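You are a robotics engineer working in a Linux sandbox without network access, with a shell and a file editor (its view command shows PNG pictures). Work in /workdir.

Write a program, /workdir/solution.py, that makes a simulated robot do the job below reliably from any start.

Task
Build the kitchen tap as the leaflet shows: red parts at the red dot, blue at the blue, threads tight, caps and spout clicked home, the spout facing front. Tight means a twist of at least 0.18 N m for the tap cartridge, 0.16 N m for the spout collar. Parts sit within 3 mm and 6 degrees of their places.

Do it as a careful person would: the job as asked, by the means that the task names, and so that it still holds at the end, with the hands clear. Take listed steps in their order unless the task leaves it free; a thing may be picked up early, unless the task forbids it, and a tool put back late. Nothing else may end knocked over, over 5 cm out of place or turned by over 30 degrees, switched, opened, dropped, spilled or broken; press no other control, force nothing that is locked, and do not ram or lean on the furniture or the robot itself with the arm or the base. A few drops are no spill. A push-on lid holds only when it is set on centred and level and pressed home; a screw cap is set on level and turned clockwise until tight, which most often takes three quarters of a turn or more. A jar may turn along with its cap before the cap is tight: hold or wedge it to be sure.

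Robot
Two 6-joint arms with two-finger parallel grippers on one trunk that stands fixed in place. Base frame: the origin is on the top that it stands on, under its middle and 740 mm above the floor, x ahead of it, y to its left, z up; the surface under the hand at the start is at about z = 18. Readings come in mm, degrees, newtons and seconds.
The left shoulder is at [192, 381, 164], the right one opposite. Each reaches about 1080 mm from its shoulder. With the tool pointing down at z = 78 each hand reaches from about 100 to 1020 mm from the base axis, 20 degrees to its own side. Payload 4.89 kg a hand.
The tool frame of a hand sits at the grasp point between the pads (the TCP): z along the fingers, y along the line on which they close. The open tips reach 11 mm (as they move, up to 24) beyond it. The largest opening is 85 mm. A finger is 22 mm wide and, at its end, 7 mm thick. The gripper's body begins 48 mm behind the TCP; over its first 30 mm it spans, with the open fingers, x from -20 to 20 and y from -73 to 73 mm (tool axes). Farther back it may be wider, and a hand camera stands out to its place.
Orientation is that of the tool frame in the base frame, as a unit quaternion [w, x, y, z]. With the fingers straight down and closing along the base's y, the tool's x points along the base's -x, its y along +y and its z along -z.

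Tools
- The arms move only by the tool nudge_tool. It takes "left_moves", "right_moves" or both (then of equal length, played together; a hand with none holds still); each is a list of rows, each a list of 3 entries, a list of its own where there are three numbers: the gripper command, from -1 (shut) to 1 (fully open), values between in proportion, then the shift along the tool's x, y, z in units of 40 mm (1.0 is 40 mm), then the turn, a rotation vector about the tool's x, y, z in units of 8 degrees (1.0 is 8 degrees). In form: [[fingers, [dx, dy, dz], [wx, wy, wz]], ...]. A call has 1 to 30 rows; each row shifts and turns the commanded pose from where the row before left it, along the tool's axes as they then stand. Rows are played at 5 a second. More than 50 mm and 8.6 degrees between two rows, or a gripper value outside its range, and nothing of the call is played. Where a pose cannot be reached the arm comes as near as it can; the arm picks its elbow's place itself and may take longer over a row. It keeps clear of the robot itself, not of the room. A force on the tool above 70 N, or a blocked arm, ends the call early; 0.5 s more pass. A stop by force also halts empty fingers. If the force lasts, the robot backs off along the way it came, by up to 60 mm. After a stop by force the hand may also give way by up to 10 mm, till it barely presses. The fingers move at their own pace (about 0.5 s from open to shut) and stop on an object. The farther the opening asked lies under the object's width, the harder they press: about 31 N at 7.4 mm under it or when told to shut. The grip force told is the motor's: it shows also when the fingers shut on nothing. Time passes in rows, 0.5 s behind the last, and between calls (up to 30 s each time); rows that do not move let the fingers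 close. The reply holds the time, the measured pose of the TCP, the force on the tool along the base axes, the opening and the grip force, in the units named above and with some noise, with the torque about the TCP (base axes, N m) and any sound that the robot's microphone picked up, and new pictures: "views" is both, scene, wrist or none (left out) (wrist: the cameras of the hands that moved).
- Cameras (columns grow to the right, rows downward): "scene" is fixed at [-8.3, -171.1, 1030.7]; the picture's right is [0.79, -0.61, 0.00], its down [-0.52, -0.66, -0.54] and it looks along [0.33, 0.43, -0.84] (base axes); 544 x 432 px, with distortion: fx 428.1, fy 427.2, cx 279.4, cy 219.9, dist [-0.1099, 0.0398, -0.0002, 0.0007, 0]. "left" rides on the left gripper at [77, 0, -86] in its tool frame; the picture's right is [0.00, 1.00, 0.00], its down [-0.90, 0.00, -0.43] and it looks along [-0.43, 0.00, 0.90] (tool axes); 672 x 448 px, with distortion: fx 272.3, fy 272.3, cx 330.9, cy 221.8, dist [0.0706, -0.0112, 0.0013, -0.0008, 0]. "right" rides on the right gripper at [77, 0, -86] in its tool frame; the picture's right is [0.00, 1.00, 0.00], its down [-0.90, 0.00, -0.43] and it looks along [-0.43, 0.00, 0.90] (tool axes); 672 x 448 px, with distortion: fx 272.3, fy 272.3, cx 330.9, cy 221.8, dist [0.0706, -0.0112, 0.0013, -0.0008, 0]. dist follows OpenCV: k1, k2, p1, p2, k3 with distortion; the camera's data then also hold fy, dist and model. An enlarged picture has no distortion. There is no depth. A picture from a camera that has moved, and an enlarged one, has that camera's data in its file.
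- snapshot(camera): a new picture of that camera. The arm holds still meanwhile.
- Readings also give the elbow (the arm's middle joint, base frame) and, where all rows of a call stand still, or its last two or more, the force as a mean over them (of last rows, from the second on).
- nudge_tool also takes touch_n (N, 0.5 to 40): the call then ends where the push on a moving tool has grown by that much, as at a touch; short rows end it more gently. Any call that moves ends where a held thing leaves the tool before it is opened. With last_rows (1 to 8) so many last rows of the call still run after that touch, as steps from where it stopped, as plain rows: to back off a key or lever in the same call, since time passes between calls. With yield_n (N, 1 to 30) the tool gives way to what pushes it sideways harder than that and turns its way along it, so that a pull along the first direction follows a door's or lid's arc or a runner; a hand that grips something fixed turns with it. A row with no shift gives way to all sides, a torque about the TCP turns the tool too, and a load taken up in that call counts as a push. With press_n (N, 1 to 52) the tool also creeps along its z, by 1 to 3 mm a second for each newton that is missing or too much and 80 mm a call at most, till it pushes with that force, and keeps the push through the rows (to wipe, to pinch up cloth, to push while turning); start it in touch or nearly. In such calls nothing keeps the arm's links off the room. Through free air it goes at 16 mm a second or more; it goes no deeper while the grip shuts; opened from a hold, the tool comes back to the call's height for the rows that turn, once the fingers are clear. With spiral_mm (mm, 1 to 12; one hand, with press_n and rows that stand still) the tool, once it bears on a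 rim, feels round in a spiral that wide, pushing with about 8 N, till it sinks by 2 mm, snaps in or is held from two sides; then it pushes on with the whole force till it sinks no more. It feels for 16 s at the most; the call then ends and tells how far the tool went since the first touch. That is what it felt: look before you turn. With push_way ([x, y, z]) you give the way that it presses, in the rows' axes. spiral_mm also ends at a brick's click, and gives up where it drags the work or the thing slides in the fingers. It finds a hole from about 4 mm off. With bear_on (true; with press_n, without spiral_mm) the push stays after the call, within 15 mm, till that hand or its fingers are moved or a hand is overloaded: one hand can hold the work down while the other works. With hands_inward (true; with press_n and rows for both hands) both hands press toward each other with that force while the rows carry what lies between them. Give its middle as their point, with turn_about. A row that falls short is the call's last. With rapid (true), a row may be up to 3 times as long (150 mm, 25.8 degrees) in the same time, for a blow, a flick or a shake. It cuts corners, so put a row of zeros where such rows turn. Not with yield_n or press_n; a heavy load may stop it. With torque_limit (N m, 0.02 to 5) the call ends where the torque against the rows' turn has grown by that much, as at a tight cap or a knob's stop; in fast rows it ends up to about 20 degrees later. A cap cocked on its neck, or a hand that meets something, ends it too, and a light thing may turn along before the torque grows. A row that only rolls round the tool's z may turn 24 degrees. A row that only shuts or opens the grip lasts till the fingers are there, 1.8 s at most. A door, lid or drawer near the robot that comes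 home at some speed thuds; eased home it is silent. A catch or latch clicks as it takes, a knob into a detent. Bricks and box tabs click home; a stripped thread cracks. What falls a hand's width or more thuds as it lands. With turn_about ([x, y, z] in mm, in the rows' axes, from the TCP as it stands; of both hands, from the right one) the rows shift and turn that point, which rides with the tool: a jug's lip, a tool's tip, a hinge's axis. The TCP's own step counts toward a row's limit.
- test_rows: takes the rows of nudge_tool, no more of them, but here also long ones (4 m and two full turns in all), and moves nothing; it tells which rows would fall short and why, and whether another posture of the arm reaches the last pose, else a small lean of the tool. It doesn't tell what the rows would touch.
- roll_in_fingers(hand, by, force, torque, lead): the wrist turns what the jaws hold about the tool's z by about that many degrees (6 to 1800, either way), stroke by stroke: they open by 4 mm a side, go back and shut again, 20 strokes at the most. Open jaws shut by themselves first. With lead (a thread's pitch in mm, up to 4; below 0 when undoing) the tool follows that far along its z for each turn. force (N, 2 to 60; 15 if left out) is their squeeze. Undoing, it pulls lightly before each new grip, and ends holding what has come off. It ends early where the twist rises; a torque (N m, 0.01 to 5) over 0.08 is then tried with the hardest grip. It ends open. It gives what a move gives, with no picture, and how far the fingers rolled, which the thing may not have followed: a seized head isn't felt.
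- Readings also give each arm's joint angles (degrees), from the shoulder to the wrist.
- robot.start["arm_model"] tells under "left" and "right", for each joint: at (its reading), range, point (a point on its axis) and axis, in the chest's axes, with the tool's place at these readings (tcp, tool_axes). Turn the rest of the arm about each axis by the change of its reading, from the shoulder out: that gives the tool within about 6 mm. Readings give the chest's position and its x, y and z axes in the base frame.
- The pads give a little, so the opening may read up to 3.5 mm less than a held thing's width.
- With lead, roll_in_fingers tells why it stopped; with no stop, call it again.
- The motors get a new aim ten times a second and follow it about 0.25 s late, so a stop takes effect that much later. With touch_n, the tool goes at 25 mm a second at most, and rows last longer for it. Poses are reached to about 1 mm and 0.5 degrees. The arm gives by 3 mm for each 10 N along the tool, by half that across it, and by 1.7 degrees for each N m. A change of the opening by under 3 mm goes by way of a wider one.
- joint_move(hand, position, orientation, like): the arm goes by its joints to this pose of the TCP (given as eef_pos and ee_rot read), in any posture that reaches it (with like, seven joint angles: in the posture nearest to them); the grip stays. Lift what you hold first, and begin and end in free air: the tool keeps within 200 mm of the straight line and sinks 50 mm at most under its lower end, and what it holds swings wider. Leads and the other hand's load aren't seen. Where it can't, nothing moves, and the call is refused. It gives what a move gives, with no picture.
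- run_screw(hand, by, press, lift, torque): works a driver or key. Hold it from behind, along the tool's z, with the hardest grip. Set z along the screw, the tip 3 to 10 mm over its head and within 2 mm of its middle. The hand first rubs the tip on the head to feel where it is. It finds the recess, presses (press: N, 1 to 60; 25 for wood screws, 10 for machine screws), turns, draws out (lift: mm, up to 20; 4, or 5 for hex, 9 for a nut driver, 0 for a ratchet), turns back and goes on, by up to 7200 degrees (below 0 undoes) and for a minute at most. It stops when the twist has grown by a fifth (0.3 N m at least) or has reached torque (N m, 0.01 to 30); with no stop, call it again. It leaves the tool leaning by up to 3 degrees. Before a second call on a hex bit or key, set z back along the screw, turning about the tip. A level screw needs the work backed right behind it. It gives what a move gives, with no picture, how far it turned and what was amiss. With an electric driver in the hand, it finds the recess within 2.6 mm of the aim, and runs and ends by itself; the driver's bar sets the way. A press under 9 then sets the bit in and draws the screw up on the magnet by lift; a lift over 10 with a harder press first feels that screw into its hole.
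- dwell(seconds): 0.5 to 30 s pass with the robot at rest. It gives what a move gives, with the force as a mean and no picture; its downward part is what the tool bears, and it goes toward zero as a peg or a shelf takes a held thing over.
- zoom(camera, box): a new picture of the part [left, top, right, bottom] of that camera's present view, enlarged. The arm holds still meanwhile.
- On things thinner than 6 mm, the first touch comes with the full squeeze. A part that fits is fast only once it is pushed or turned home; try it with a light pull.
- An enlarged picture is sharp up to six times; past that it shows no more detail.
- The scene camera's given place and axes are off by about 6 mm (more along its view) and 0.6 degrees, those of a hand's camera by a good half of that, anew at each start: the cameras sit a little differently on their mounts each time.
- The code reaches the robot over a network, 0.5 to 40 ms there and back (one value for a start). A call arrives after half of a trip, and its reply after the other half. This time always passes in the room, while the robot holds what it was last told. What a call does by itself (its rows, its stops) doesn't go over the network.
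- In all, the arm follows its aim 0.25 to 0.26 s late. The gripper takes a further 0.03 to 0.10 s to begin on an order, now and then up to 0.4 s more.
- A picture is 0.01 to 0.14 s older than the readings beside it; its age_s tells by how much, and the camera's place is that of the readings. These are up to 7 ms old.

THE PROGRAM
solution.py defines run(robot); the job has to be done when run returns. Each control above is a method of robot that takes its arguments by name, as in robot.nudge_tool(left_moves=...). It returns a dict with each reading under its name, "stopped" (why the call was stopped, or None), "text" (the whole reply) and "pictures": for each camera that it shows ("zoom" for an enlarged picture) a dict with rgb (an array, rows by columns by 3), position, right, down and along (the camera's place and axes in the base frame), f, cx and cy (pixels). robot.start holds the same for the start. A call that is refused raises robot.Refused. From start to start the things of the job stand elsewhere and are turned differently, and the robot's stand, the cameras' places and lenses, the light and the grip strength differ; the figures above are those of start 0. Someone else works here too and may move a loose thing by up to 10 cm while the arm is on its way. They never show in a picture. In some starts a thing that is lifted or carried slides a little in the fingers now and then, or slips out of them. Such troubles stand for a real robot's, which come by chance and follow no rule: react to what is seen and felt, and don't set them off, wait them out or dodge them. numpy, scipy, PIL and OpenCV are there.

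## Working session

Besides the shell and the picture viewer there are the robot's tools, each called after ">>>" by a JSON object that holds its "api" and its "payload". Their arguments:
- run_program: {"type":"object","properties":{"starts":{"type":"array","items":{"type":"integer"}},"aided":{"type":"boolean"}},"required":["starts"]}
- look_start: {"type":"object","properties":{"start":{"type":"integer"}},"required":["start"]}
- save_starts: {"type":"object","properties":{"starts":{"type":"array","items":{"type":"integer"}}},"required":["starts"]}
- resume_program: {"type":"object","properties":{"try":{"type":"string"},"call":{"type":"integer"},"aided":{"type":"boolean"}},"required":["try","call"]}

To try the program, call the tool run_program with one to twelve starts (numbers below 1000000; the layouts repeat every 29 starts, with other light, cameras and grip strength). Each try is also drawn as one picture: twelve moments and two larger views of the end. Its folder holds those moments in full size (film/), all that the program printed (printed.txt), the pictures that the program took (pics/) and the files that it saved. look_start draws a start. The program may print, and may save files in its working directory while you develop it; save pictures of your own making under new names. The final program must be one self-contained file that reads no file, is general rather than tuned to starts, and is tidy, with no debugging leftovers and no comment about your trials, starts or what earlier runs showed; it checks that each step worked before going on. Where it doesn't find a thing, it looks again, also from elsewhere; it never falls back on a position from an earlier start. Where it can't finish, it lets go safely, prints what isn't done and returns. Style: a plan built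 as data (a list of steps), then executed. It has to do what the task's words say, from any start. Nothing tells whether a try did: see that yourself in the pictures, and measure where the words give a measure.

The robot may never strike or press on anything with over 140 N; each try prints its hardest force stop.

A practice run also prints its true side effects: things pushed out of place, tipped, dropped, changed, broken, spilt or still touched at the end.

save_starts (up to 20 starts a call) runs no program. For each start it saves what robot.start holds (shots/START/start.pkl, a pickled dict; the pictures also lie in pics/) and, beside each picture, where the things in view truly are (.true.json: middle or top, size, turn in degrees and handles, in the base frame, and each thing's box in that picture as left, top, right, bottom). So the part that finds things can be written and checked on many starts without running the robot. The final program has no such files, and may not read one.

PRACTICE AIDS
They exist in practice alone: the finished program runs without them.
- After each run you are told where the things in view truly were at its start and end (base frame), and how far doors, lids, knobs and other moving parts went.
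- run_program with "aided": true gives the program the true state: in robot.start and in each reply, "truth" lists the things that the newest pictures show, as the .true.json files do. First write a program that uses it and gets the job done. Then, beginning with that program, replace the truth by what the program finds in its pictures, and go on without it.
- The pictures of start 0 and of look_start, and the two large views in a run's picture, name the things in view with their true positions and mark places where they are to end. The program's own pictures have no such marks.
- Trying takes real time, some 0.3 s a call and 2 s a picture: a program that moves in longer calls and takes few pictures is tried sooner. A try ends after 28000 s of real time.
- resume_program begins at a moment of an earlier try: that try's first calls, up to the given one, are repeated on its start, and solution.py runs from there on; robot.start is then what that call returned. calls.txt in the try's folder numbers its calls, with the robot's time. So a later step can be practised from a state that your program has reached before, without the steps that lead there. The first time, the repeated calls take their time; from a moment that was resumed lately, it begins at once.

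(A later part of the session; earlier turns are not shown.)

```bash
cd /workdir/dev; wc p?_*.py
```

```text
  437  2272 19147 p1_base.py
  284  1642 14198 p2_vision.py
  322  1952 16096 p3_arm.py
  345  2082 16683 p4_parts.py
  669  3399 32728 p5_task.py
 2057 11347 98852 total
```

```bash
cd /workdir/dev; cat p1_base.py p3_arm.py
```

```text
"""Build the kitchen tap from its loose parts, in the order of the leaflet.

Lengths are in mm, angles in degrees, and poses are 4 x 4 matrices. A part's frame lies in the
middle of its underside, with z up along its axis. Parts are found by matching the edges and
colours of their known shapes to the pictures of the hand cameras.
"""
import re
from collections import Counter, namedtuple
from contextlib import suppress
from dataclasses import dataclass
from functools import cache
from itertools import chain, islice, pairwise, product, tee

import cv2
import numpy as np
from scipy.optimize import least_squares
from scipy.spatial.transform import Rotation
from scipy.special import softmax


class Trouble(Exception):
    """An action did not work as planned."""


class OutOfSight(Trouble):
    """A thing cannot be seen where it was looked for."""


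# ---------------------------------------------------------------------------------------------
# Poses
# ---------------------------------------------------------------------------------------------

norm = np.linalg.norm
inverse = np.linalg.inv
UP = np.array([0.0, 0.0, 1.0])
DOWN = np.diag([-1.0, 1.0, -1.0, 1.0])


def pose_of(place=(0, 0, 0), axes=np.eye(3)):
    pose = np.eye(4)
    pose[:3, :3], pose[:3, 3] = axes[:3, :3], place
    return pose


def shift(x=0.0, y=0.0, z=0.0):
    return pose_of((x, y, z))


def turn(x=0.0, y=0.0, z=0.0):
    return pose_of(axes=cv2.Rodrigues(np.radians([x, y, z]))[0])


def origin(pose):
    return pose[:3, 3]


def carry(pose, points):
    return np.asarray(points, float) @ pose[:3, :3].T + origin(pose)


def unit(vectors):
    return vectors / (norm(vectors, axis=-1, keepdims=True) + 1e-12)


def angle_between(a, b):
    return np.degrees(np.arccos(np.clip(unit(a) @ unit(b), -1, 1)))


def heading(vector):
    return np.degrees(np.arctan2(vector[1], vector[0]))


def wrapped(angle, period=360):
    return (angle + period / 2) % period - period / 2


def tilt_of(pose):
    return angle_between(pose[:3, 2], UP)


def around(place, reach):
    """The corners of a space round the place."""
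    return place + reach * np.vstack([np.eye(3), -np.eye(3)])


def alike(pose, other, distance):
    """Whether two poses are turned much the same way and lie within this distance."""
    change = pose - other
    return abs(change[:3, :3]).max() < 0.1 and norm(origin(change)) < distance


def turn_vector(pose):
    return Rotation.from_matrix(pose[:3, :3]).as_rotvec(degrees=True)


# ---------------------------------------------------------------------------------------------
# Solids, for keeping clear of things
# ---------------------------------------------------------------------------------------------

Solid = namedtuple("Solid", "pose half round")


def box(xs, ys, zs):
    spans = np.array([xs, ys, zs], float)
    return Solid(pose_of(spans.mean(1)), np.ptp(spans, axis=1) / 2, False)


def along(start, end):
    """A pose at start whose z points to end."""
    z = unit(np.subtract(end, start, dtype=float))
    x = unit(np.cross([0, 1, 0] if abs(z[1]) < 0.9 else [1, 0, 0], z))
    return pose_of(start, np.column_stack([x, np.cross(z, x), z]))


def rod(start, end, radius):
    half = norm(np.subtract(end, start)) / 2
    return Solid(along(start, end) @ shift(z=half), np.array([radius, radius, half]), True)


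def post(radius, low, high, x=0.0, y=0.0):
    return Solid(shift(x, y, (low + high) / 2), np.array([radius, radius, (high - low) / 2]), True)


def placed(pose, solids):
    return [solid._replace(pose=pose @ solid.pose) for solid in solids]


def swollen(solids, margin):
    return [solid._replace(half=solid.half + margin) for solid in solids]


class Obstacles:
    """Signed distances to a set of solids."""

    def __init__(self, solids):
        self.to_local = inverse([solid.pose for solid in solids])[:, :3]
        self.half = np.array([solid.half for solid in solids])[..., None]
        self.round = np.array([solid.round for solid in solids])

    def distances(self, points, which=slice(None)):
        """The distance of each point from each solid, one row for a solid."""
        local = np.abs(self.to_local[which] @ np.vstack([points.T, np.ones(len(points))]))
        is_round = self.round[which]
        local[is_round, 0] = np.hypot(local[is_round, 0], local[is_round, 1])
        local[is_round, 1] = 0
        local -= self.half[which]
        return norm(np.maximum(local, 0), axis=1) + np.minimum(local.max(1), 0)

    def gap(self, balls, enough=30.0):
        """The least distance of these balls (x, y, z, radius) from the solids, up to enough."""
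        middle = balls[:, :3].mean(0, keepdims=True)
        reach = (norm(balls[:, :3] - middle, axis=1) + balls[:, 3]).max() + enough
        near = self.distances(middle)[:, 0] < reach
        if not near.any():
            return enough
        return min(enough, (self.distances(balls[:, :3], near) - balls[:, 3]).min())

    def hide(self, points, eye):
        """Which of these points have a solid between them and the eye."""
        middle = points.mean(0)
        depths = np.geomspace(1, norm(eye - middle), 60)
        line = middle + np.outer(depths, unit(eye - middle))
        near = self.distances(line) < norm(points - middle, axis=1).max()
        rays = points[:, None] + unit(eye - points)[:, None] * depths[near.any(0), None]
        inside = (self.distances(rays.reshape(-1, 3), near.any(1)) < -0.8).any(0)
        return inside.reshape(rays.shape[:2]).any(1)


def as_balls(points, radius=0.0):
    return np.column_stack([points, np.full(len(points), radius)])


def carry_balls(pose, balls):
    return np.column_stack([carry(pose, balls[:, :3]), balls[:, 3]])


# ---------------------------------------------------------------------------------------------
# Shapes, for recognising things
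# ---------------------------------------------------------------------------------------------

TINTS = {  # the logarithms of red over green and of blue over green
    "red": (0.85, -0.2), "blue": (-0.35, 0.45), "green": (-0.3, -0.37), "brass": (0.24, -0.66),
    "chrome": (0.06, -0.09), "board": (0.16, -0.21), "block": (0.31, -0.41), "mat": (-0.2, -0.17)}
COLOURS = list(TINTS)


def half_planes(radius, spacing):
    """Matrices that take (radius, height) to points spread round the z axis."""
    angles = np.linspace(0, 2 * np.pi, max(12, int(2 * np.pi * radius / spacing)), endpoint=False)
    return np.array([[[np.cos(angle), np.sin(angle), 0], UP] for angle in angles])


def spaced(start, end, count):
    return start + np.outer((np.arange(count) + 0.5) / max(count, 1), end - start)


class Lathe:
    """A body of revolution. Its profile (radius, height) runs up the outside."""

    GRAIN = 0.125

    def __init__(self, profile, colour, pose=np.eye(4), creases=True, outline=True):
        self.profile = np.array(profile, float)
        self.colour, self.outline = COLOURS.index(colour), outline
        self.pose, self.to_local = pose, inverse(pose)
        runs = unit(np.diff(self.profile, axis=0))
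        self.normals = np.column_stack([runs[:, 1], -runs[:, 0]])
        self.sharp = ((runs[1:] * runs[:-1]).sum(1) < np.cos(np.radians(32))) & creases
        corners = self.profile
        if norm(corners[0] - corners[-1]) > 0:
            corners = np.vstack([corners, [0, corners[-1, 1]], [0, corners[0, 1]]])
        self.low = np.array([0, corners[:, 1].min() - 1])
        cells = np.round((corners - self.low) / self.GRAIN).astype(np.int32)
        section = cv2.fillPoly(np.zeros(cells.max(0)[::-1] + 8, np.uint8), [cells], 1)
        self.section = cv2.erode(section, np.ones((5, 5))) > 0

    def contains(self, points):
        local = carry(self.to_local, points)
        rows = ((local[..., 2] - self.low[1]) / self.GRAIN).astype(int)
        columns = (np.hypot(local[..., 0], local[..., 1]) / self.GRAIN).astype(int)
        height, width = self.section.shape
        return self.section[rows.clip(0, height - 1), columns.clip(0, width - 1)]

    @cache
    def rims(self, spacing):
        """Points round each corner of the profile, their tangents, both normals, and if sharp."""
        rims = []
        for k, corner in enumerate(self.profile[1:-1]):
            planes = half_planes(corner[0], spacing)
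            rims.append((corner @ planes, np.cross(UP, planes[:, 0]), self.normals[k] @ planes,
                         self.normals[k + 1] @ planes, np.full(len(planes), self.sharp[k])))
        return [np.concatenate(column) for column in zip(*rims)]

    @cache
    def skin(self, spacing):
        """Points spread over the outer surface, and their normals."""
        rings = [(np.zeros((0, 3)), np.zeros((0, 3)))]
        for start, end, normal in zip(self.profile, self.profile[1:], self.normals):
            if norm(end - start) > 0.6 * min(np.ptp(self.profile[:, 1]), 4.2) and normal[0] > -0.5:
                for point in spaced(start, end, np.ceil(norm(end - start) / spacing)):
                    planes = half_planes(point[0], spacing)
                    rings.append((point @ planes, normal @ planes))
        return [np.concatenate(column) for column in zip(*rings)]

    def edges(self, eye, spacing):
        """Points and tangents of the creases and the outline, as seen from eye."""
        eye = carry(self.to_local, eye)
        points, tangents = [np.zeros((0, 3))], [np.zeros((0, 3))]
        if len(self.sharp):
            rim, runs, *normals, sharp = self.rims(spacing)
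            below, above = ((normal * (eye - rim)).sum(1) > 0 for normal in normals)
            shown = np.where(sharp, below | above, below ^ above)
            points, tangents = [rim[shown]], [runs[shown]]
        for start, end, (out, up) in zip(self.profile, self.profile[1:], self.normals):
            lean, scale = out * start[0] - up * (eye[2] - start[1]), out * np.hypot(*eye[:2])
            if abs(lean) < abs(scale):
                steps = spaced(start, end, round(norm(end - start) / spacing))
                for side in (-1, 1):
                    angle = np.arctan2(eye[1], eye[0]) + side * np.arccos(lean / scale)
                    plane = np.array([[np.cos(angle), np.sin(angle), 0], UP])
                    points.append(steps @ plane)
                    tangents.append((0 * steps + [-up, out]) @ plane)
        return carry(self.pose, np.vstack(points)), np.vstack(tangents) @ self.pose[:3, :3].T

    def faces(self, eye, spacing):
        """Points of the surface that is turned towards eye."""
        points, normals = self.skin(spacing)
        facing = (normals * unit(carry(self.to_local, eye) - points)).sum(1)
        return carry(self.pose, points[facing > 0.45])


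class Shape:
    """A thing made of bodies of revolution, with simple solids that enclose it."""

    def __init__(self, lathes, solids, period=0):
        self.lathes, self.solids = lathes, solids
        self.colours = {lathe.colour for lathe in lathes if np.ptp(lathe.profile[:, 1]) > 2.5}
        self.period = period  # the least turn about z that leaves it unchanged; 0 if it is round
        rims = [carry(solid.pose, solid.half[1:] * [1, end] @ half_planes(solid.half[1], 6))
                for solid in solids for end in (-1, 1)]
        self.hull = np.vstack(rims)
        self.middle = (self.hull.min(0) + self.hull.max(0)) / 2
        self.radius = norm(self.hull - self.middle, axis=1).max()
        self.leeway = max(2.0, self.radius / 30)  # how far off the edges of a rough match may be
        self.spread = np.repeat([1.25 * self.leeway, min(10, 500 / self.radius)], 3)

    def set_down(self, pose, floor):
        return shift(z=floor - carry(pose, self.hull)[:, 2].min()) @ pose

    def centred(self, place, axes):
        """The pose with these axes that has the shape's middle at the place."""
        return pose_of(place, axes) @ shift(*-self.middle)

    def in_sight(self, points, eye):
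        depths = np.r_[0.7, 1.3, np.arange(2, 14, 1.0), np.linspace(14, 2 * self.radius, 24)]
        rays = points[:, None] + unit(eye - points)[:, None] * depths[:, None]
        return ~np.any([lathe.contains(rays).any(1) for lathe in self.lathes], axis=0)

    def edges(self, eye, spacing):
        found = [lathe.edges(eye, spacing) for lathe in self.lathes if lathe.outline]
        points, tangents = (np.vstack(column) for column in zip(*found))
        shown = self.in_sight(points, eye)
        return points[shown], tangents[shown]

    def faces(self, eye, spacing):
        found = [lathe.faces(eye, spacing) for lathe in self.lathes]
        colours = np.repeat([lathe.colour for lathe in self.lathes], [len(f) for f in found])
        points = np.vstack(found)
        shown = self.in_sight(points, eye)
        return points[shown], colours[shown]


def washer_shape():
    profile = [(15.4, 0), (15.9, 0.5), (15.9, 2.5), (15.4, 3), (11, 3), (10.2, 2.2), (10.2, 0.8),
               (11, 0), (15.4, 0)]
    return Shape([Lathe(profile, "green")], [post(16, 0, 3)])


def cartridge_shape(colour):
    lathes = [Lathe([(0, 0), (8, 0), (9.6, 1.6), (9.6, 12.3), (0, 12.3)], colour),
              Lathe([(9.7, 12.3), (9.7, 19.6)], "brass"),
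              Lathe([(9.7, 19.6), (14.8, 19.6), (14.8, 21.6), (12.4, 21.6)], "brass"),
              Lathe([(12.4, 21.6), (12.4, 32.6)], "brass", outline=False),
              Lathe([(0, 32.6), (11.3, 32.6), (11.3, 41.1), (9.8, 42.6), (3.9, 42.6)], colour),
              Lathe([(3.9, 42.6), (3.9, 74.1), (2.4, 75.6), (0, 75.6)], "brass")]
    return Shape(lathes, [post(10, 0, 20), post(15, 20, 22), post(13.5, 22, 33),
                          post(11.5, 33, 43), post(4, 43, 76)])


def shroud_shape():
    profile = [(16.5, 0), (19.5, 0), (19.5, 17), (18.7, 20.5), (17.1, 23.2), (13.7, 25.7),
               (10, 26.6), (5.4, 26.6), (4.5, 25.7), (4.5, 23), (16.5, 22.4), (16.5, 0)]
    return Shape([Lathe(profile, "chrome")], [post(19.5, 0, 21), post(17, 21, 26.4)])


def handle_shape():
    hub = [(4.6, 0), (10.5, 0), (10.5, 15.2), (9.8, 16), (4.7, 16), (4.6, 0)]
    spoke = [(4.5, 10.5), (4, 19), (6.1, 23), (6.1, 26), (3.5, 29), (0, 29)]
    ends = [(29, 0, 9), (0, 29, 9), (-29, 0, 9), (0, -29, 9)]
    spokes = [Lathe(spoke, "chrome", along((0, 0, 9), end), creases=False) for end in ends]
    solids = [solid for lathe in spokes
              for solid in placed(lathe.pose, [post(4.5, 10, 21), post(6, 21, 28.5)])]
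    return Shape([Lathe(hub, "chrome")] + spokes, [post(10.5, 0, 16)] + solids, period=90)


def cap_shape(colour):
    button = [(4.15, 8), (4.15, 1.7), (5.9, 0), (10.2, 0), (10.2, 11.9), (9.8, 12.6), (9.8, 14.6),
              (5.5, 16.3), (0, 16.8)]
    ring = [(10.2, 0.4), (10.6, 0.4), (10.6, 2.5), (10.2, 0.4)]
    return Shape([Lathe(button, colour), Lathe(ring, "chrome")],
                 [post(10.4, 0, 15), post(6, 15, 17)])


def collar_shape():
    profile = [(17, 0), (21.4, 0), (21.4, 17.2), (20.7, 18), (11.2, 18), (9.6, 16.5), (9.6, 14.5),
               (17, 14.5), (17, 0)]
    return Shape([Lathe(profile, "chrome")], [post(21.5, 0, 18)])
< truncated lines 358-463 >
...in pieces for side in (-1, 1)]


@cache
def hand_balls(opening):
    """Balls in the tool frame that cover the fingers closely and the rest with some margin."""
    half, tip = opening / 2, tip_reach(opening)
    section = [(0, 0), (3.5, 0), (7, 0), (0, 5), (11.5, 7), (0, 11), (13.5, 12), (0, 18),
               (13.5, 19), (0, 26), (13.5, 27), (0, 34), (14, 35)]
    balls = [(84, 0, -102, 32), (55, 0, -118, 22)]
    balls += [(0, 0, z, 46) for z in (-118, -145, -175, -205)]
    balls += [(*point, 10) for point in (36, -86) @ half_planes(36, 14)]
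    for side in (-1, 1):
        balls += [(x, side * (half + out), tip - back, 0)
                  for out, back in section for x in np.linspace(-PAD_HALF, PAD_HALF, 5)]
        knuckle, crank = np.array([half + 25, tip - 51]), np.array([60, 1.8 * tip - 108])
        links = [(half + 8, tip - 46), knuckle, (knuckle + crank) / 2, crank,
                 (half / 2 + 10, tip / 2 - 62), (0, -74), (22, -78), (36, -90)]
        balls += [(x, side * y, z, 11.5) for y, z in links for x in (-10, 10)]
        balls += [(side * 14, y, -92, 22) for y in (-16, 16)]
    return np.array(balls, float)


def steps_between(start, goal, stride=13.0):
    change = inverse(start) @ goal
    return max(norm(origin(change)) / stride, norm(turn_vector(change)) / 2.6)


def straight(start, goal, stride=13.0):
    """Evenly spaced poses on the straight way to the goal."""
    change, count = inverse(start) @ goal, int(np.ceil(steps_between(start, goal, stride) - 1e-6))
    return [start @ shift(*origin(change) * share) @ turn(*turn_vector(change) * share)
            for share in np.linspace(0, 1, count + 1)[1:]]


class Arm:
    """Kinematics of one arm, in the elbow-up posture."""

    def __init__(self, name, start):
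        model = start["arm_model"][name]
        points = np.array(model["point"] + [model["tcp"]]) + start["chest position"]
        across = unit(points[1] - points[0])
        flat = points - np.outer((points - points[0]) @ across, across)
        self.name, self.base, self.side = name, points[0], np.sign(model["axis"][0][2])
        self.upper, self.fore = norm(flat[3] - flat[1]), norm(flat[4] - flat[3])
        self.offset = (points[5] - points[0]) @ across
        self.link = abs((points[7] - points[5]) @ model["axis"][5])
        self.hand = np.sqrt(norm(points[7] - points[5]) ** 2 - self.link ** 2)
        self.foot = [post(78, 0, 25, *self.base[:2]), post(64, 0, self.base[2] + 70, *self.base[:2])]
        self.limits = np.delete(model["range"], 2, axis=0) + [3, -3]

    def plane(self, swing):
        """The directions along the arm's plane and across it, towards the wrist's side."""
        cos, sin = np.cos(swing), np.sin(swing)
        return np.array([cos, sin, 0]), self.side * np.array([-sin, cos, 0])

    def joints_for(self, tool):
        """The joint angles that give this pose of the tool, or None."""
        x, y, z = tool[:3, :3].T
        wrist = origin(tool) - self.hand * z - self.base
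        if norm(wrist[:2]) < self.offset + 5:
            return None
        swing = np.radians(heading(wrist)) - self.side * np.arcsin(self.offset / norm(wrist[:2]))
        ahead, across = self.plane(swing)
        lean = np.arctan2(z @ ahead, z[2]) % (2 * np.pi) - np.pi / 2
        link = np.sin(lean) * ahead + np.cos(lean) * UP
        out, high = (wrist - self.link * link) @ np.array([ahead, UP]).T
        upper, fore = self.upper, self.fore
        cos = (out ** 2 + high ** 2 - upper ** 2 - fore ** 2) / (2 * upper * fore)
        if not -1 < cos < 0.97 or abs(z @ across) > 0.9:
            return None
        elbow = np.arccos(cos)
        shoulder = np.arctan2(out, high) - np.arctan2(fore * np.sin(elbow), upper + fore * cos)
        joints = np.degrees([self.side * swing, shoulder, elbow,
                             shoulder + elbow + np.pi / 2 - lean, np.arccos(z @ across),
                             self.side * np.arctan2(y @ link, -x @ link)])
        joints[0] = wrapped(joints[0])
        return joints if np.all(joints == joints.clip(*self.limits.T)) else None

    def links(self, joints):
        """The tool's pose, the places of elbow and wrist joints, and the shoulder's axis."""
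        q = np.radians(joints)
        ahead, across = self.plane(self.side * q[0])
        lean = q[1] + q[2] + np.pi / 2 - q[3]
        upper, fore, link, down = (np.sin(a) * ahead + np.cos(a) * UP
                                   for a in (q[1], q[1] + q[2], lean, lean + np.pi / 2))
        places = self.base + np.cumsum([self.upper * upper, self.fore * fore, self.offset * across,
                                        self.link * link], axis=0)
        z = np.sin(q[4]) * down + np.cos(q[4]) * across
        flange = pose_of(places[3] + self.hand * z, np.column_stack([-link, np.cross(link, z), z]))
        return flange @ turn(z=self.side * joints[5]), places, across

    def trunk(self, joints):
        """Solids for the arm's foot, shoulder and upper arm."""
        _, (elbow, *_), across = self.links(joints)
        side = self.offset * across
        return [*self.foot, rod(self.base, self.base + 1.55 * side, 66),
                rod(self.base + side, elbow + side, 56)]

    def gap(self, tool, load, obstacles, own_room=OWN_ROOM):
        """How clear the arm and its load (balls in the tool frame) are; -inf if out of reach."""
        joints = self.joints_for(tool)
        if joints is None:
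            return -np.inf
        load = carry_balls(tool, load)
        load_gap = obstacles.gap(load)
        if load_gap < -5:
            return load_gap
        _, places, across = self.links(joints)
        own_gap = Obstacles(self.trunk(joints)).gap(np.vstack([load, [*places[2], 82]])) - own_room
        side = self.offset * across
        limbs = [(self.base, self.base + 1.15 * side, 75), (self.base + side, places[0] + side, 60),
                 *zip(places, places[1:], (44, 60, 60))]
        balls = np.vstack([as_balls(np.linspace(a, b, 9), radius) for a, b, radius in limbs])
        return min(load_gap, own_gap, obstacles.gap(balls))

    def swing(self, start, goal):
        """Closely spaced poses along the way on which all joints turn evenly."""
        ends = self.joints_for(start), self.joints_for(goal)
        if ends[0] is None or ends[1] is None:
            return straight(start, goal)
        rough = [self.links(joints)[0] for joints in np.linspace(*ends, 9)]
        count = int(np.ceil(8.3 * max(map(steps_between, rough, rough[1:]))))
        return [self.links(joints)[0] for joints in np.linspace(*ends, count + 1)[1:]]

    def raised(self, tool, height, slant=0):
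        """The pose lifted to this height, on a line that may slant away from the arm's foot."""
        outwards = unit((origin(tool) - self.base) * [1, 1, 0])
        return shift(*(UP + slant * outwards) * max(0, height - tool[2, 3])) @ tool

    def routes(self, start, goal, load, obstacles, least_room):
        """The ways to the goal that keep clear, from the lowest, with one pose for each row."""
        def gap(pose):
            return self.gap(pose, load, obstacles, own_room=OWN_ROOM - room)

        room = min(ROOM, self.gap(goal, load, obstacles) - 1)
        if room < least_room:
            return
        room_at_start = min(room, gap(start) - 1.5)
        far = norm((origin(goal) - origin(start))[:2]) > 40
        top = max(start[2, 3], goal[2, 3], far * TRAVEL_HEIGHT)
        for via, slant, rise in product(([], [IN_THE_OPEN]), (0, 0.3), RISES):
            first, last = (self.raised(end, top + rise, slant) for end in (start, goal))
            over = [pose for ends in pairwise([first, *via, last]) for pose in self.swing(*ends)]
            legs = [straight(start, first), over, straight(last, goal)]
            if all(gap(pose) >= min(room, room_at_start + 3 * max(0, k))
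                   for k, pose in enumerate(chain(*legs), start=1 - len(legs[0]))):
                yield [pose for leg in legs for pose in leg[::-3][::-1] + leg[-1:]] + [goal] * 2


# ---------------------------------------------------------------------------------------------
# Moving, gripping and looking with one hand
# ---------------------------------------------------------------------------------------------

MOST_ROWS, ROW_SHIFT, ROW_TURN = 30, 40.0, 8.0
CAMERA_DOWN = pose_of(axes=np.array([[0.0, 1, 0], [1, 0, 0], [0, 0, -1]]))


class Hand(Arm):
    """An arm of the robot, with its gripper and its camera."""

    def __init__(self, name, robot):
        super().__init__(name, robot.start)
        self.robot, self.reading = robot, robot.start
        self.lens = robot.start["pictures"][name]
        axes = np.column_stack([self.lens[axis] for axis in ("right", "down", "along")])
        camera = pose_of(self.lens["position"], Rotation.from_matrix(axes).as_matrix())
        self.mount, self.cast = inverse(self.pose) @ camera, 0
        self.aim, self.opening = self.pose, FULL_OPENING
        self.clicked = False

    def read(self, quantity):
        return np.array(self.reading[f"{self.name}_{quantity}"])

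    @property
    def pose(self):
        axes = Rotation.from_quat(np.roll(self.read("ee_rot"), -1)).as_matrix()
        return pose_of(self.read("eef_pos"), axes)

    @property
    def width(self):
        return float(self.read("width"))

    @property
    def gripping(self):
        return self.read("grip_force") > 2.5 and self.width > 2

    @property
    def joints(self):
        return np.delete(self.read("joint angles"), 2)

    def ask(self, tool, **arguments):
        try:
            return getattr(self.robot, tool)(**arguments)
        except self.robot.Refused as refusal:
            raise Trouble(f"the robot refused: {refusal}") from refusal

    def act(self, tool, **arguments):
        """Runs one of the robot's moving tools, and tells why it stopped early, if it did."""
        self.reading = self.ask(tool, **arguments)
        self.clicked |= bool(re.search("heard:.*(snap|click)", self.reading["text"]))
        return self.reading["stopped"]

    def moves(self, poses):
        steps = [inverse(before) @ after for before, after in zip([self.aim] + poses, poses)]
        fingers = float(np.clip(2 * self.opening / FULL_OPENING - 1, -1, 1))
        rows = np.round([[origin(s) / ROW_SHIFT, turn_vector(s) / ROW_TURN] for s in steps], 6)
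        return {f"{self.name}_moves": [[fingers, *row] for row in rows.tolist()]}

    def reaches(self, poses):
        """Whether the robot finds the way through these poses within its reach."""
        stride = int(np.ceil(len(poses) / MOST_ROWS))
        reply = self.ask("test_rows", **self.moves(poses[::-stride][::-1]))
        return "fall short" not in reply["text"]

    def travel(self, goal):
        """A measure of how far the joints have to turn for the tool to get to the goal."""
        joints = self.joints_for(goal)
        return np.inf if joints is None else abs(joints - self.joints) @ [2, 1, 1, 1, 1, 0.3]

    def follow(self, poses, **options):
        """Goes through the poses, one in each row."""
        for first in range(0, len(poses), MOST_ROWS):
            batch = poses[first:first + MOST_ROWS]
            stopped = self.act("nudge_tool", **self.moves(batch), **options)
            self.aim = batch[-1]
            if stopped or steps_between(self.pose, self.aim) > 1:
                self.aim = self.pose
                raise Trouble(stopped or "the arm did not get there")

    def slide(self, goal, touch):
        """Moves slowly in a straight line, unless something pushes back with touch newtons."""
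        self.follow(straight(self.aim, goal, stride=6) + [goal], touch_n=touch)

    def settle(self, goal):
        """Makes a short move as exactly as the arm can."""
        quaternion = np.roll(Rotation.from_matrix(goal[:3, :3]).as_quat(), 1).tolist()
        try:
            stopped = self.act("joint_move", hand=self.name, position=origin(goal).tolist(),
                               orientation=quaternion, like=self.read("joint angles").tolist())
        except Trouble:  # rows may bring the hand closer to the arm than a joint move may
            stopped = self.follow([goal])
        self.act("dwell", seconds=0.5)
        self.aim = self.pose if stopped else goal
        if stopped:
            raise Trouble(stopped)

    def set_opening(self, opening):
        self.opening = opening
        self.follow([self.aim])

    def creep(self, way, force, rows=6, **options):
        """Goes along the way while the rows last or until it bears, and tells how far it went."""
        before = origin(self.pose)
        self.act("nudge_tool", **self.moves([self.aim] * rows), press_n=force,
                 push_way=(way @ self.pose[:3, :3]).tolist(), **options)
        self.aim = self.pose
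        return (origin(self.pose) - before) @ way

    def press(self, force, distance=0.0):
        """Goes down, by about the distance, until the tool bears with this force."""
        while distance > -10 and self.gripping:
            gone = self.creep(-UP, force, rows=int(np.clip(5 + distance / 2, 6, MOST_ROWS)))
            if gone < 0.4:
                break
            distance -= gone

    def roll(self, pitch, torque):
        """Turns what the fingers hold clockwise for a while, and tells whether it became tight."""
        stopped = self.act("roll_in_fingers", hand=self.name, by=1800, lead=pitch, torque=torque)
        self.aim, self.opening = self.pose, self.width
        return "rose to the torque" in (stopped or "")

    def aimed_at(self, target, distance, pitch, yaw):
        """The pose of the tool that points the camera at the target; pitch 0 is straight down."""
        camera = shift(*target) @ turn(z=yaw) @ turn(y=-pitch) @ shift(z=distance) @ CAMERA_DOWN
        return camera @ inverse(self.mount)

    def eye_at(self, tool):
        return origin(tool @ self.mount)

    def frame_for(self, points):
        """The box of the camera's present view that takes in these points."""
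        local = carry(inverse(self.pose @ self.mount), points)
        rays = local[:, :2] / np.maximum(local[:, 2:], 1)
        spread = np.minimum((rays ** 2).sum(1, keepdims=True), 2.5)
        rays *= 1 + self.lens["dist"][0] * spread + self.lens["dist"][1] * spread ** 2
        pixels = rays * self.lens["f"] + [self.lens["cx"], self.lens["cy"]]
        whole = np.array(self.lens["rgb"].shape[1::-1])
        size = whole * np.clip((np.ptp(pixels, axis=0) / whole).max(), 1 / 6, 1)
        corner = np.clip((pixels.min(0) + pixels.max(0) - size) / 2, 0, whole - size)
        return [int(edge) for edge in (*corner, *(corner + size))]

    def look(self, points):
        picture = self.ask("zoom", camera=self.name, box=self.frame_for(points))["pictures"]["zoom"]
        own = placed(self.pose, finger_solids(self.width)) + self.trunk(self.joints)
        return View(picture, self.cast, self.pose, self.mount, own)
```

```bash
cd /workdir/dev; sed -n 355,437p p1_base.py; sed -n 1,30p p3_arm.py; cat g3.py; cat ev5.py
```

```text
    profile = [(17, 0), (21.4, 0), (21.4, 17.2), (20.7, 18), (11.2, 18), (9.6, 16.5), (9.6, 14.5),
               (17, 14.5), (17, 0)]
    return Shape([Lathe(profile, "chrome")], [post(21.5, 0, 18)])


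ARCH_HEIGHT, ARCH_RADIUS, PLUG_LENGTH = 126.0, 60.0, 34.0


def on_arch(angle):
    """The pose on the spout's centre line this far round its bend, with z along the tube."""
    return shift(ARCH_RADIUS, 0, ARCH_HEIGHT) @ turn(y=angle) @ shift(-ARCH_RADIUS)


def stem_shape():
    """The spout's straight part. Its frame lies under the bead above the plug."""
    lathes = [Lathe([(0, -PLUG_LENGTH), (9.2, -PLUG_LENGTH), (9.2, 0)], "brass"),
              Lathe([(0, 0), (13.7, 0), (13.7, 2), (11.1, 9), (0, 9)], "chrome"),
              Lathe([(10.2, 10), (10.2, ARCH_HEIGHT)], "chrome")]
    tube = [post(11.5, low, low + 29) for low in np.arange(10, ARCH_HEIGHT, 29)]
    return Shape(lathes, [post(9.2, -PLUG_LENGTH, 0), post(14, 0, 10), *tube])


def spout_shape():
    """The whole spout, in the frame of its stem, with x towards the outlet."""
    stem, outlet = stem_shape(), 2 * ARCH_RADIUS
    line = [origin(on_arch(angle)) for angle in range(0, 181, 15)] + [np.array([outlet, 0, 119])]
    lathes = [Lathe([(10.2, 0), (10.2, norm(b - a))], "chrome", along(a, b))
              for a, b in pairwise(line)]
    lathes += [Lathe([(0, 102.7), (12.2, 102.7), (12.2, 119), (0, 119)], "chrome", shift(outlet))]
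    solids = [rod(a, b, 11.5) for a, b in pairwise(line)] + [post(13, 100, 119, outlet)]
    return Shape(stem.lathes + lathes, stem.solids + solids, period=360)


# ---------------------------------------------------------------------------------------------
# The work station, in the tap's frame: on the bench under the middle port, x to the back
# ---------------------------------------------------------------------------------------------

BOARD_TOP = 26.0
BOARD_GRID = list(product(range(-100, 101, 20), range(-200, 201, 20), [BOARD_TOP]))
PORT_OFFSET, DOT_OFFSET, DOT_RADIUS, DOT_TOP = 85.0, 41.0, 11.0, 56.0
PORT_TOP, THREAD_TOP = 101.6, 108.0
WASHER_PEGS, WASHER_PEG_TOP = [(-115, 195), (-115, -195)], 35.0
SMALL_PEGS = [(-115, 125), (-115, -45), (-115, -125), (110, 195)]
SPOUT_HOLDER, BESIDE_BOARD = np.array([109.0, -209.0, 38.0]), (140, 420, 0)


def dot_shape(colour):
    profile = [(DOT_RADIUS, -0.1), (DOT_RADIUS, 0), (0, 0)]
    return Shape([Lathe(profile, colour)], [post(DOT_RADIUS, -0.1, 0)])


def thread_shape():
    profile = [(15.6, -0.1), (15.6, 0), (10.9, 0), (9.55, -1.7), (9.55, -3), (15.6, -0.1)]
    return Shape([Lathe(profile, "brass")], [post(15.6, -3, 0)])


LANDMARKS = [(dot_shape("red"), (-DOT_OFFSET, PORT_OFFSET, DOT_TOP)),
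             (dot_shape("blue"), (-DOT_OFFSET, -PORT_OFFSET, DOT_TOP)),
             (thread_shape(), (0, 0, THREAD_TOP))]

BENCH = [box((-2000, 2000), (-2000, 2000), (-100, 0))]
BOARD = [box((-150, 150), (-240, 240), (0, BOARD_TOP))]
WASHER_SEATS = [post(12.5, BOARD_TOP, WASHER_PEG_TOP, *peg) for peg in WASHER_PEGS]
PEGS = ([post(9.5, BOARD_TOP, 38, *peg) for peg in WASHER_PEGS]
        + [post(3.7, BOARD_TOP, 33, *peg) for peg in SMALL_PEGS])
HOLDER = [post(20, BOARD_TOP, SPOUT_HOLDER[2], *SPOUT_HOLDER[:2])]
BLOCK = [box((-55, 55), (-125, 125), (BOARD_TOP, DOT_TOP))]
DECK = [box((-27, 27), (-113, 113), (DOT_TOP, 77))]
SIDE_PORTS = [post(21, 77, PORT_TOP, 0, side * PORT_OFFSET) for side in (-1, 1)]
MIDDLE_PORT = [post(22, 77, 94), post(16.7, 94, THREAD_TOP)]
BOLTS = [post(6, DOT_TOP, 63, x, y) for x in (-43, 43) for y in (-111, 111)]
LEAFLET_PLAY, NUDGE = 50, 14  # how much nearer the leaflets may stand, and how far they may give
LEAFLETS = placed(shift(205) @ turn(y=24),
                  [box((0, 300), ys, (-50, 310)) for ys in ((-1000, -405), (-200, 300))])
RACK = [box((-150, 150), (-900, -300), (0, 18))]
ON_RACK = ([box((-150, 150), (-900, -460), (18, 60))]
           + [solid for x in (-115, -40, 35, 110)
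              for solid in (post(21, 18, 103, x, -335), post(30, 18, 44, x, -415))])
SUPPORTS = BENCH + RACK + BOARD + WASHER_SEATS + BLOCK + DECK
UPRIGHTS = HOLDER + SIDE_PORTS + MIDDLE_PORT + BOLTS + LEAFLETS + ON_RACK
FIXTURES = SUPPORTS + UPRIGHTS + PEGS
FLOORS = np.array([solid.pose[2, 3] + solid.half[2] for solid in SUPPORTS])
USUAL_FLOORS = FLOORS[FLOORS < DOT_TOP]


# ---------------------------------------------------------------------------------------------
# The arms' geometry
# ---------------------------------------------------------------------------------------------

FULL_OPENING, PAD_HALF, PAD_LENGTH = 85.0, 11.0, 38.0
ROOM, TRAVEL_HEIGHT = 12.0, 150.0  # the gap to keep while travelling, and the least height
OWN_ROOM = 17.0  # the gap that the robot keeps between its hand and its arm
RISES = (0, 25, 50, 80, 120, 170, 230, 300)
IN_THE_OPEN = shift(400, 220, 380) @ DOWN
CAMERA_POLE = [post(40, 0, 1000)]


def tip_reach(opening):
    """How far the finger tips reach beyond the TCP; they swing forward as they close."""
    return np.sqrt(57.5 ** 2 - (opening / 2 - 5.7) ** 2) - 33.0


def finger_solids(opening):
    """Boxes in the tool frame that cover what the fingers hide from the camera."""
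    half, tip = opening / 2, tip_reach(opening)
    pieces = [(PAD_HALF, 0, 7, tip - 10, tip), (PAD_HALF, 0, 14, tip - PAD_LENGTH, tip - 7),
              (20, -2, 36, -70, tip - 36)]
    return [box((-x, x), (side * (half + inner), side * (half + outer)), zs)
            for x, inner, outer, *zs in pieces for side in (-1, 1)]


@cache
def hand_balls(opening):
from mc import *
for s in (16,13):
    st,p,port=stage(s,'cartridge',1); B=builder(st); h=B.hand; k=p.kind; tg=st.target(k,port); B.face(p.middle,250,0,0)
    g=B.plan_taking(p,tg); h.opening=g.band.width; put(h,shift(z=18)@g.tool); st.loose.remove(p); B.held=Load(k,inverse(g.tool)@p.pose,g.target)
    for _ in range(4):
        tool=B.plan_putting(); goal=shift(z=20+B.held.target.rise)@tool; way=B.way_to(goal); print(s,p.middle,h.joints,h.joints_for(goal),way and (len(way),max(w[2,3] for w in way)))
        if _==0:
          load=np.vstack([hand_balls(23),as_balls(B.held.hull)]); ob=B.obstacles(); print('start',h.gap(h.aim,load,ob),'goal',h.gap(goal,load,ob))
          for z in (180,260,400):
            a,b=h.raised(h.aim,z,.3),h.raised(goal,z,.3); print(z,np.array([h.gap(q,load,ob,5) for q in straight(h.aim,a)]).round(),np.array([h.gap(q,load,ob,5) for q in h.swing(a,b)]).round(), np.array([h.gap(q,load,Obstacles(BENCH),5) for q in h.swing(a,b)]).min())
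        if way: break
        B.barred.append(tool)
from ev4 import *
for s in list(map(int,sys.argv[1:])):
    st=station(s); o=''; T=time.time(); B=builder(st); h=B.hand
    for nm in('washer','cartridge','shroud','handle','cap','collar','spout'):
        ps=sorted([p for p in st.loose if p.kind.name.endswith(nm)],key=lambda p:-p.middle[1])
        for p,port in zip(ps,('red','blue') if nm not in('collar','spout') else ('middle',)):
            k=p.kind; tg=st.target(k,port); B.held=None; st.sought=p; B.face(p.middle,210+k.shape.radius,0,0)
            g=B.plan_taking(p,tg); h.opening=g.band.width; put(h,shift(z=46 if nm=='spout' else 18)@g.tool); st.loose.remove(p)
            B.held=Load(k,inverse(g.tool)@p.pose,g.target); tool=B.plan_putting(); way=B.way_to(shift(z=20+B.held.target.rise)@tool)
            o+=' %s%s'%('A'*(g.target is not tg),'%d/%d'%(max(Part(k,w@B.held.pose).bottom for w in way),len(way)) if way else 'NOWAY'); put(h,shift(z=120)@tool)
            p.pose=st.on_port(port,k.home)@turn(z=k.yaw); st.built[k,port]=p
    print(s,round(time.time()-T),o,flush=True)
```

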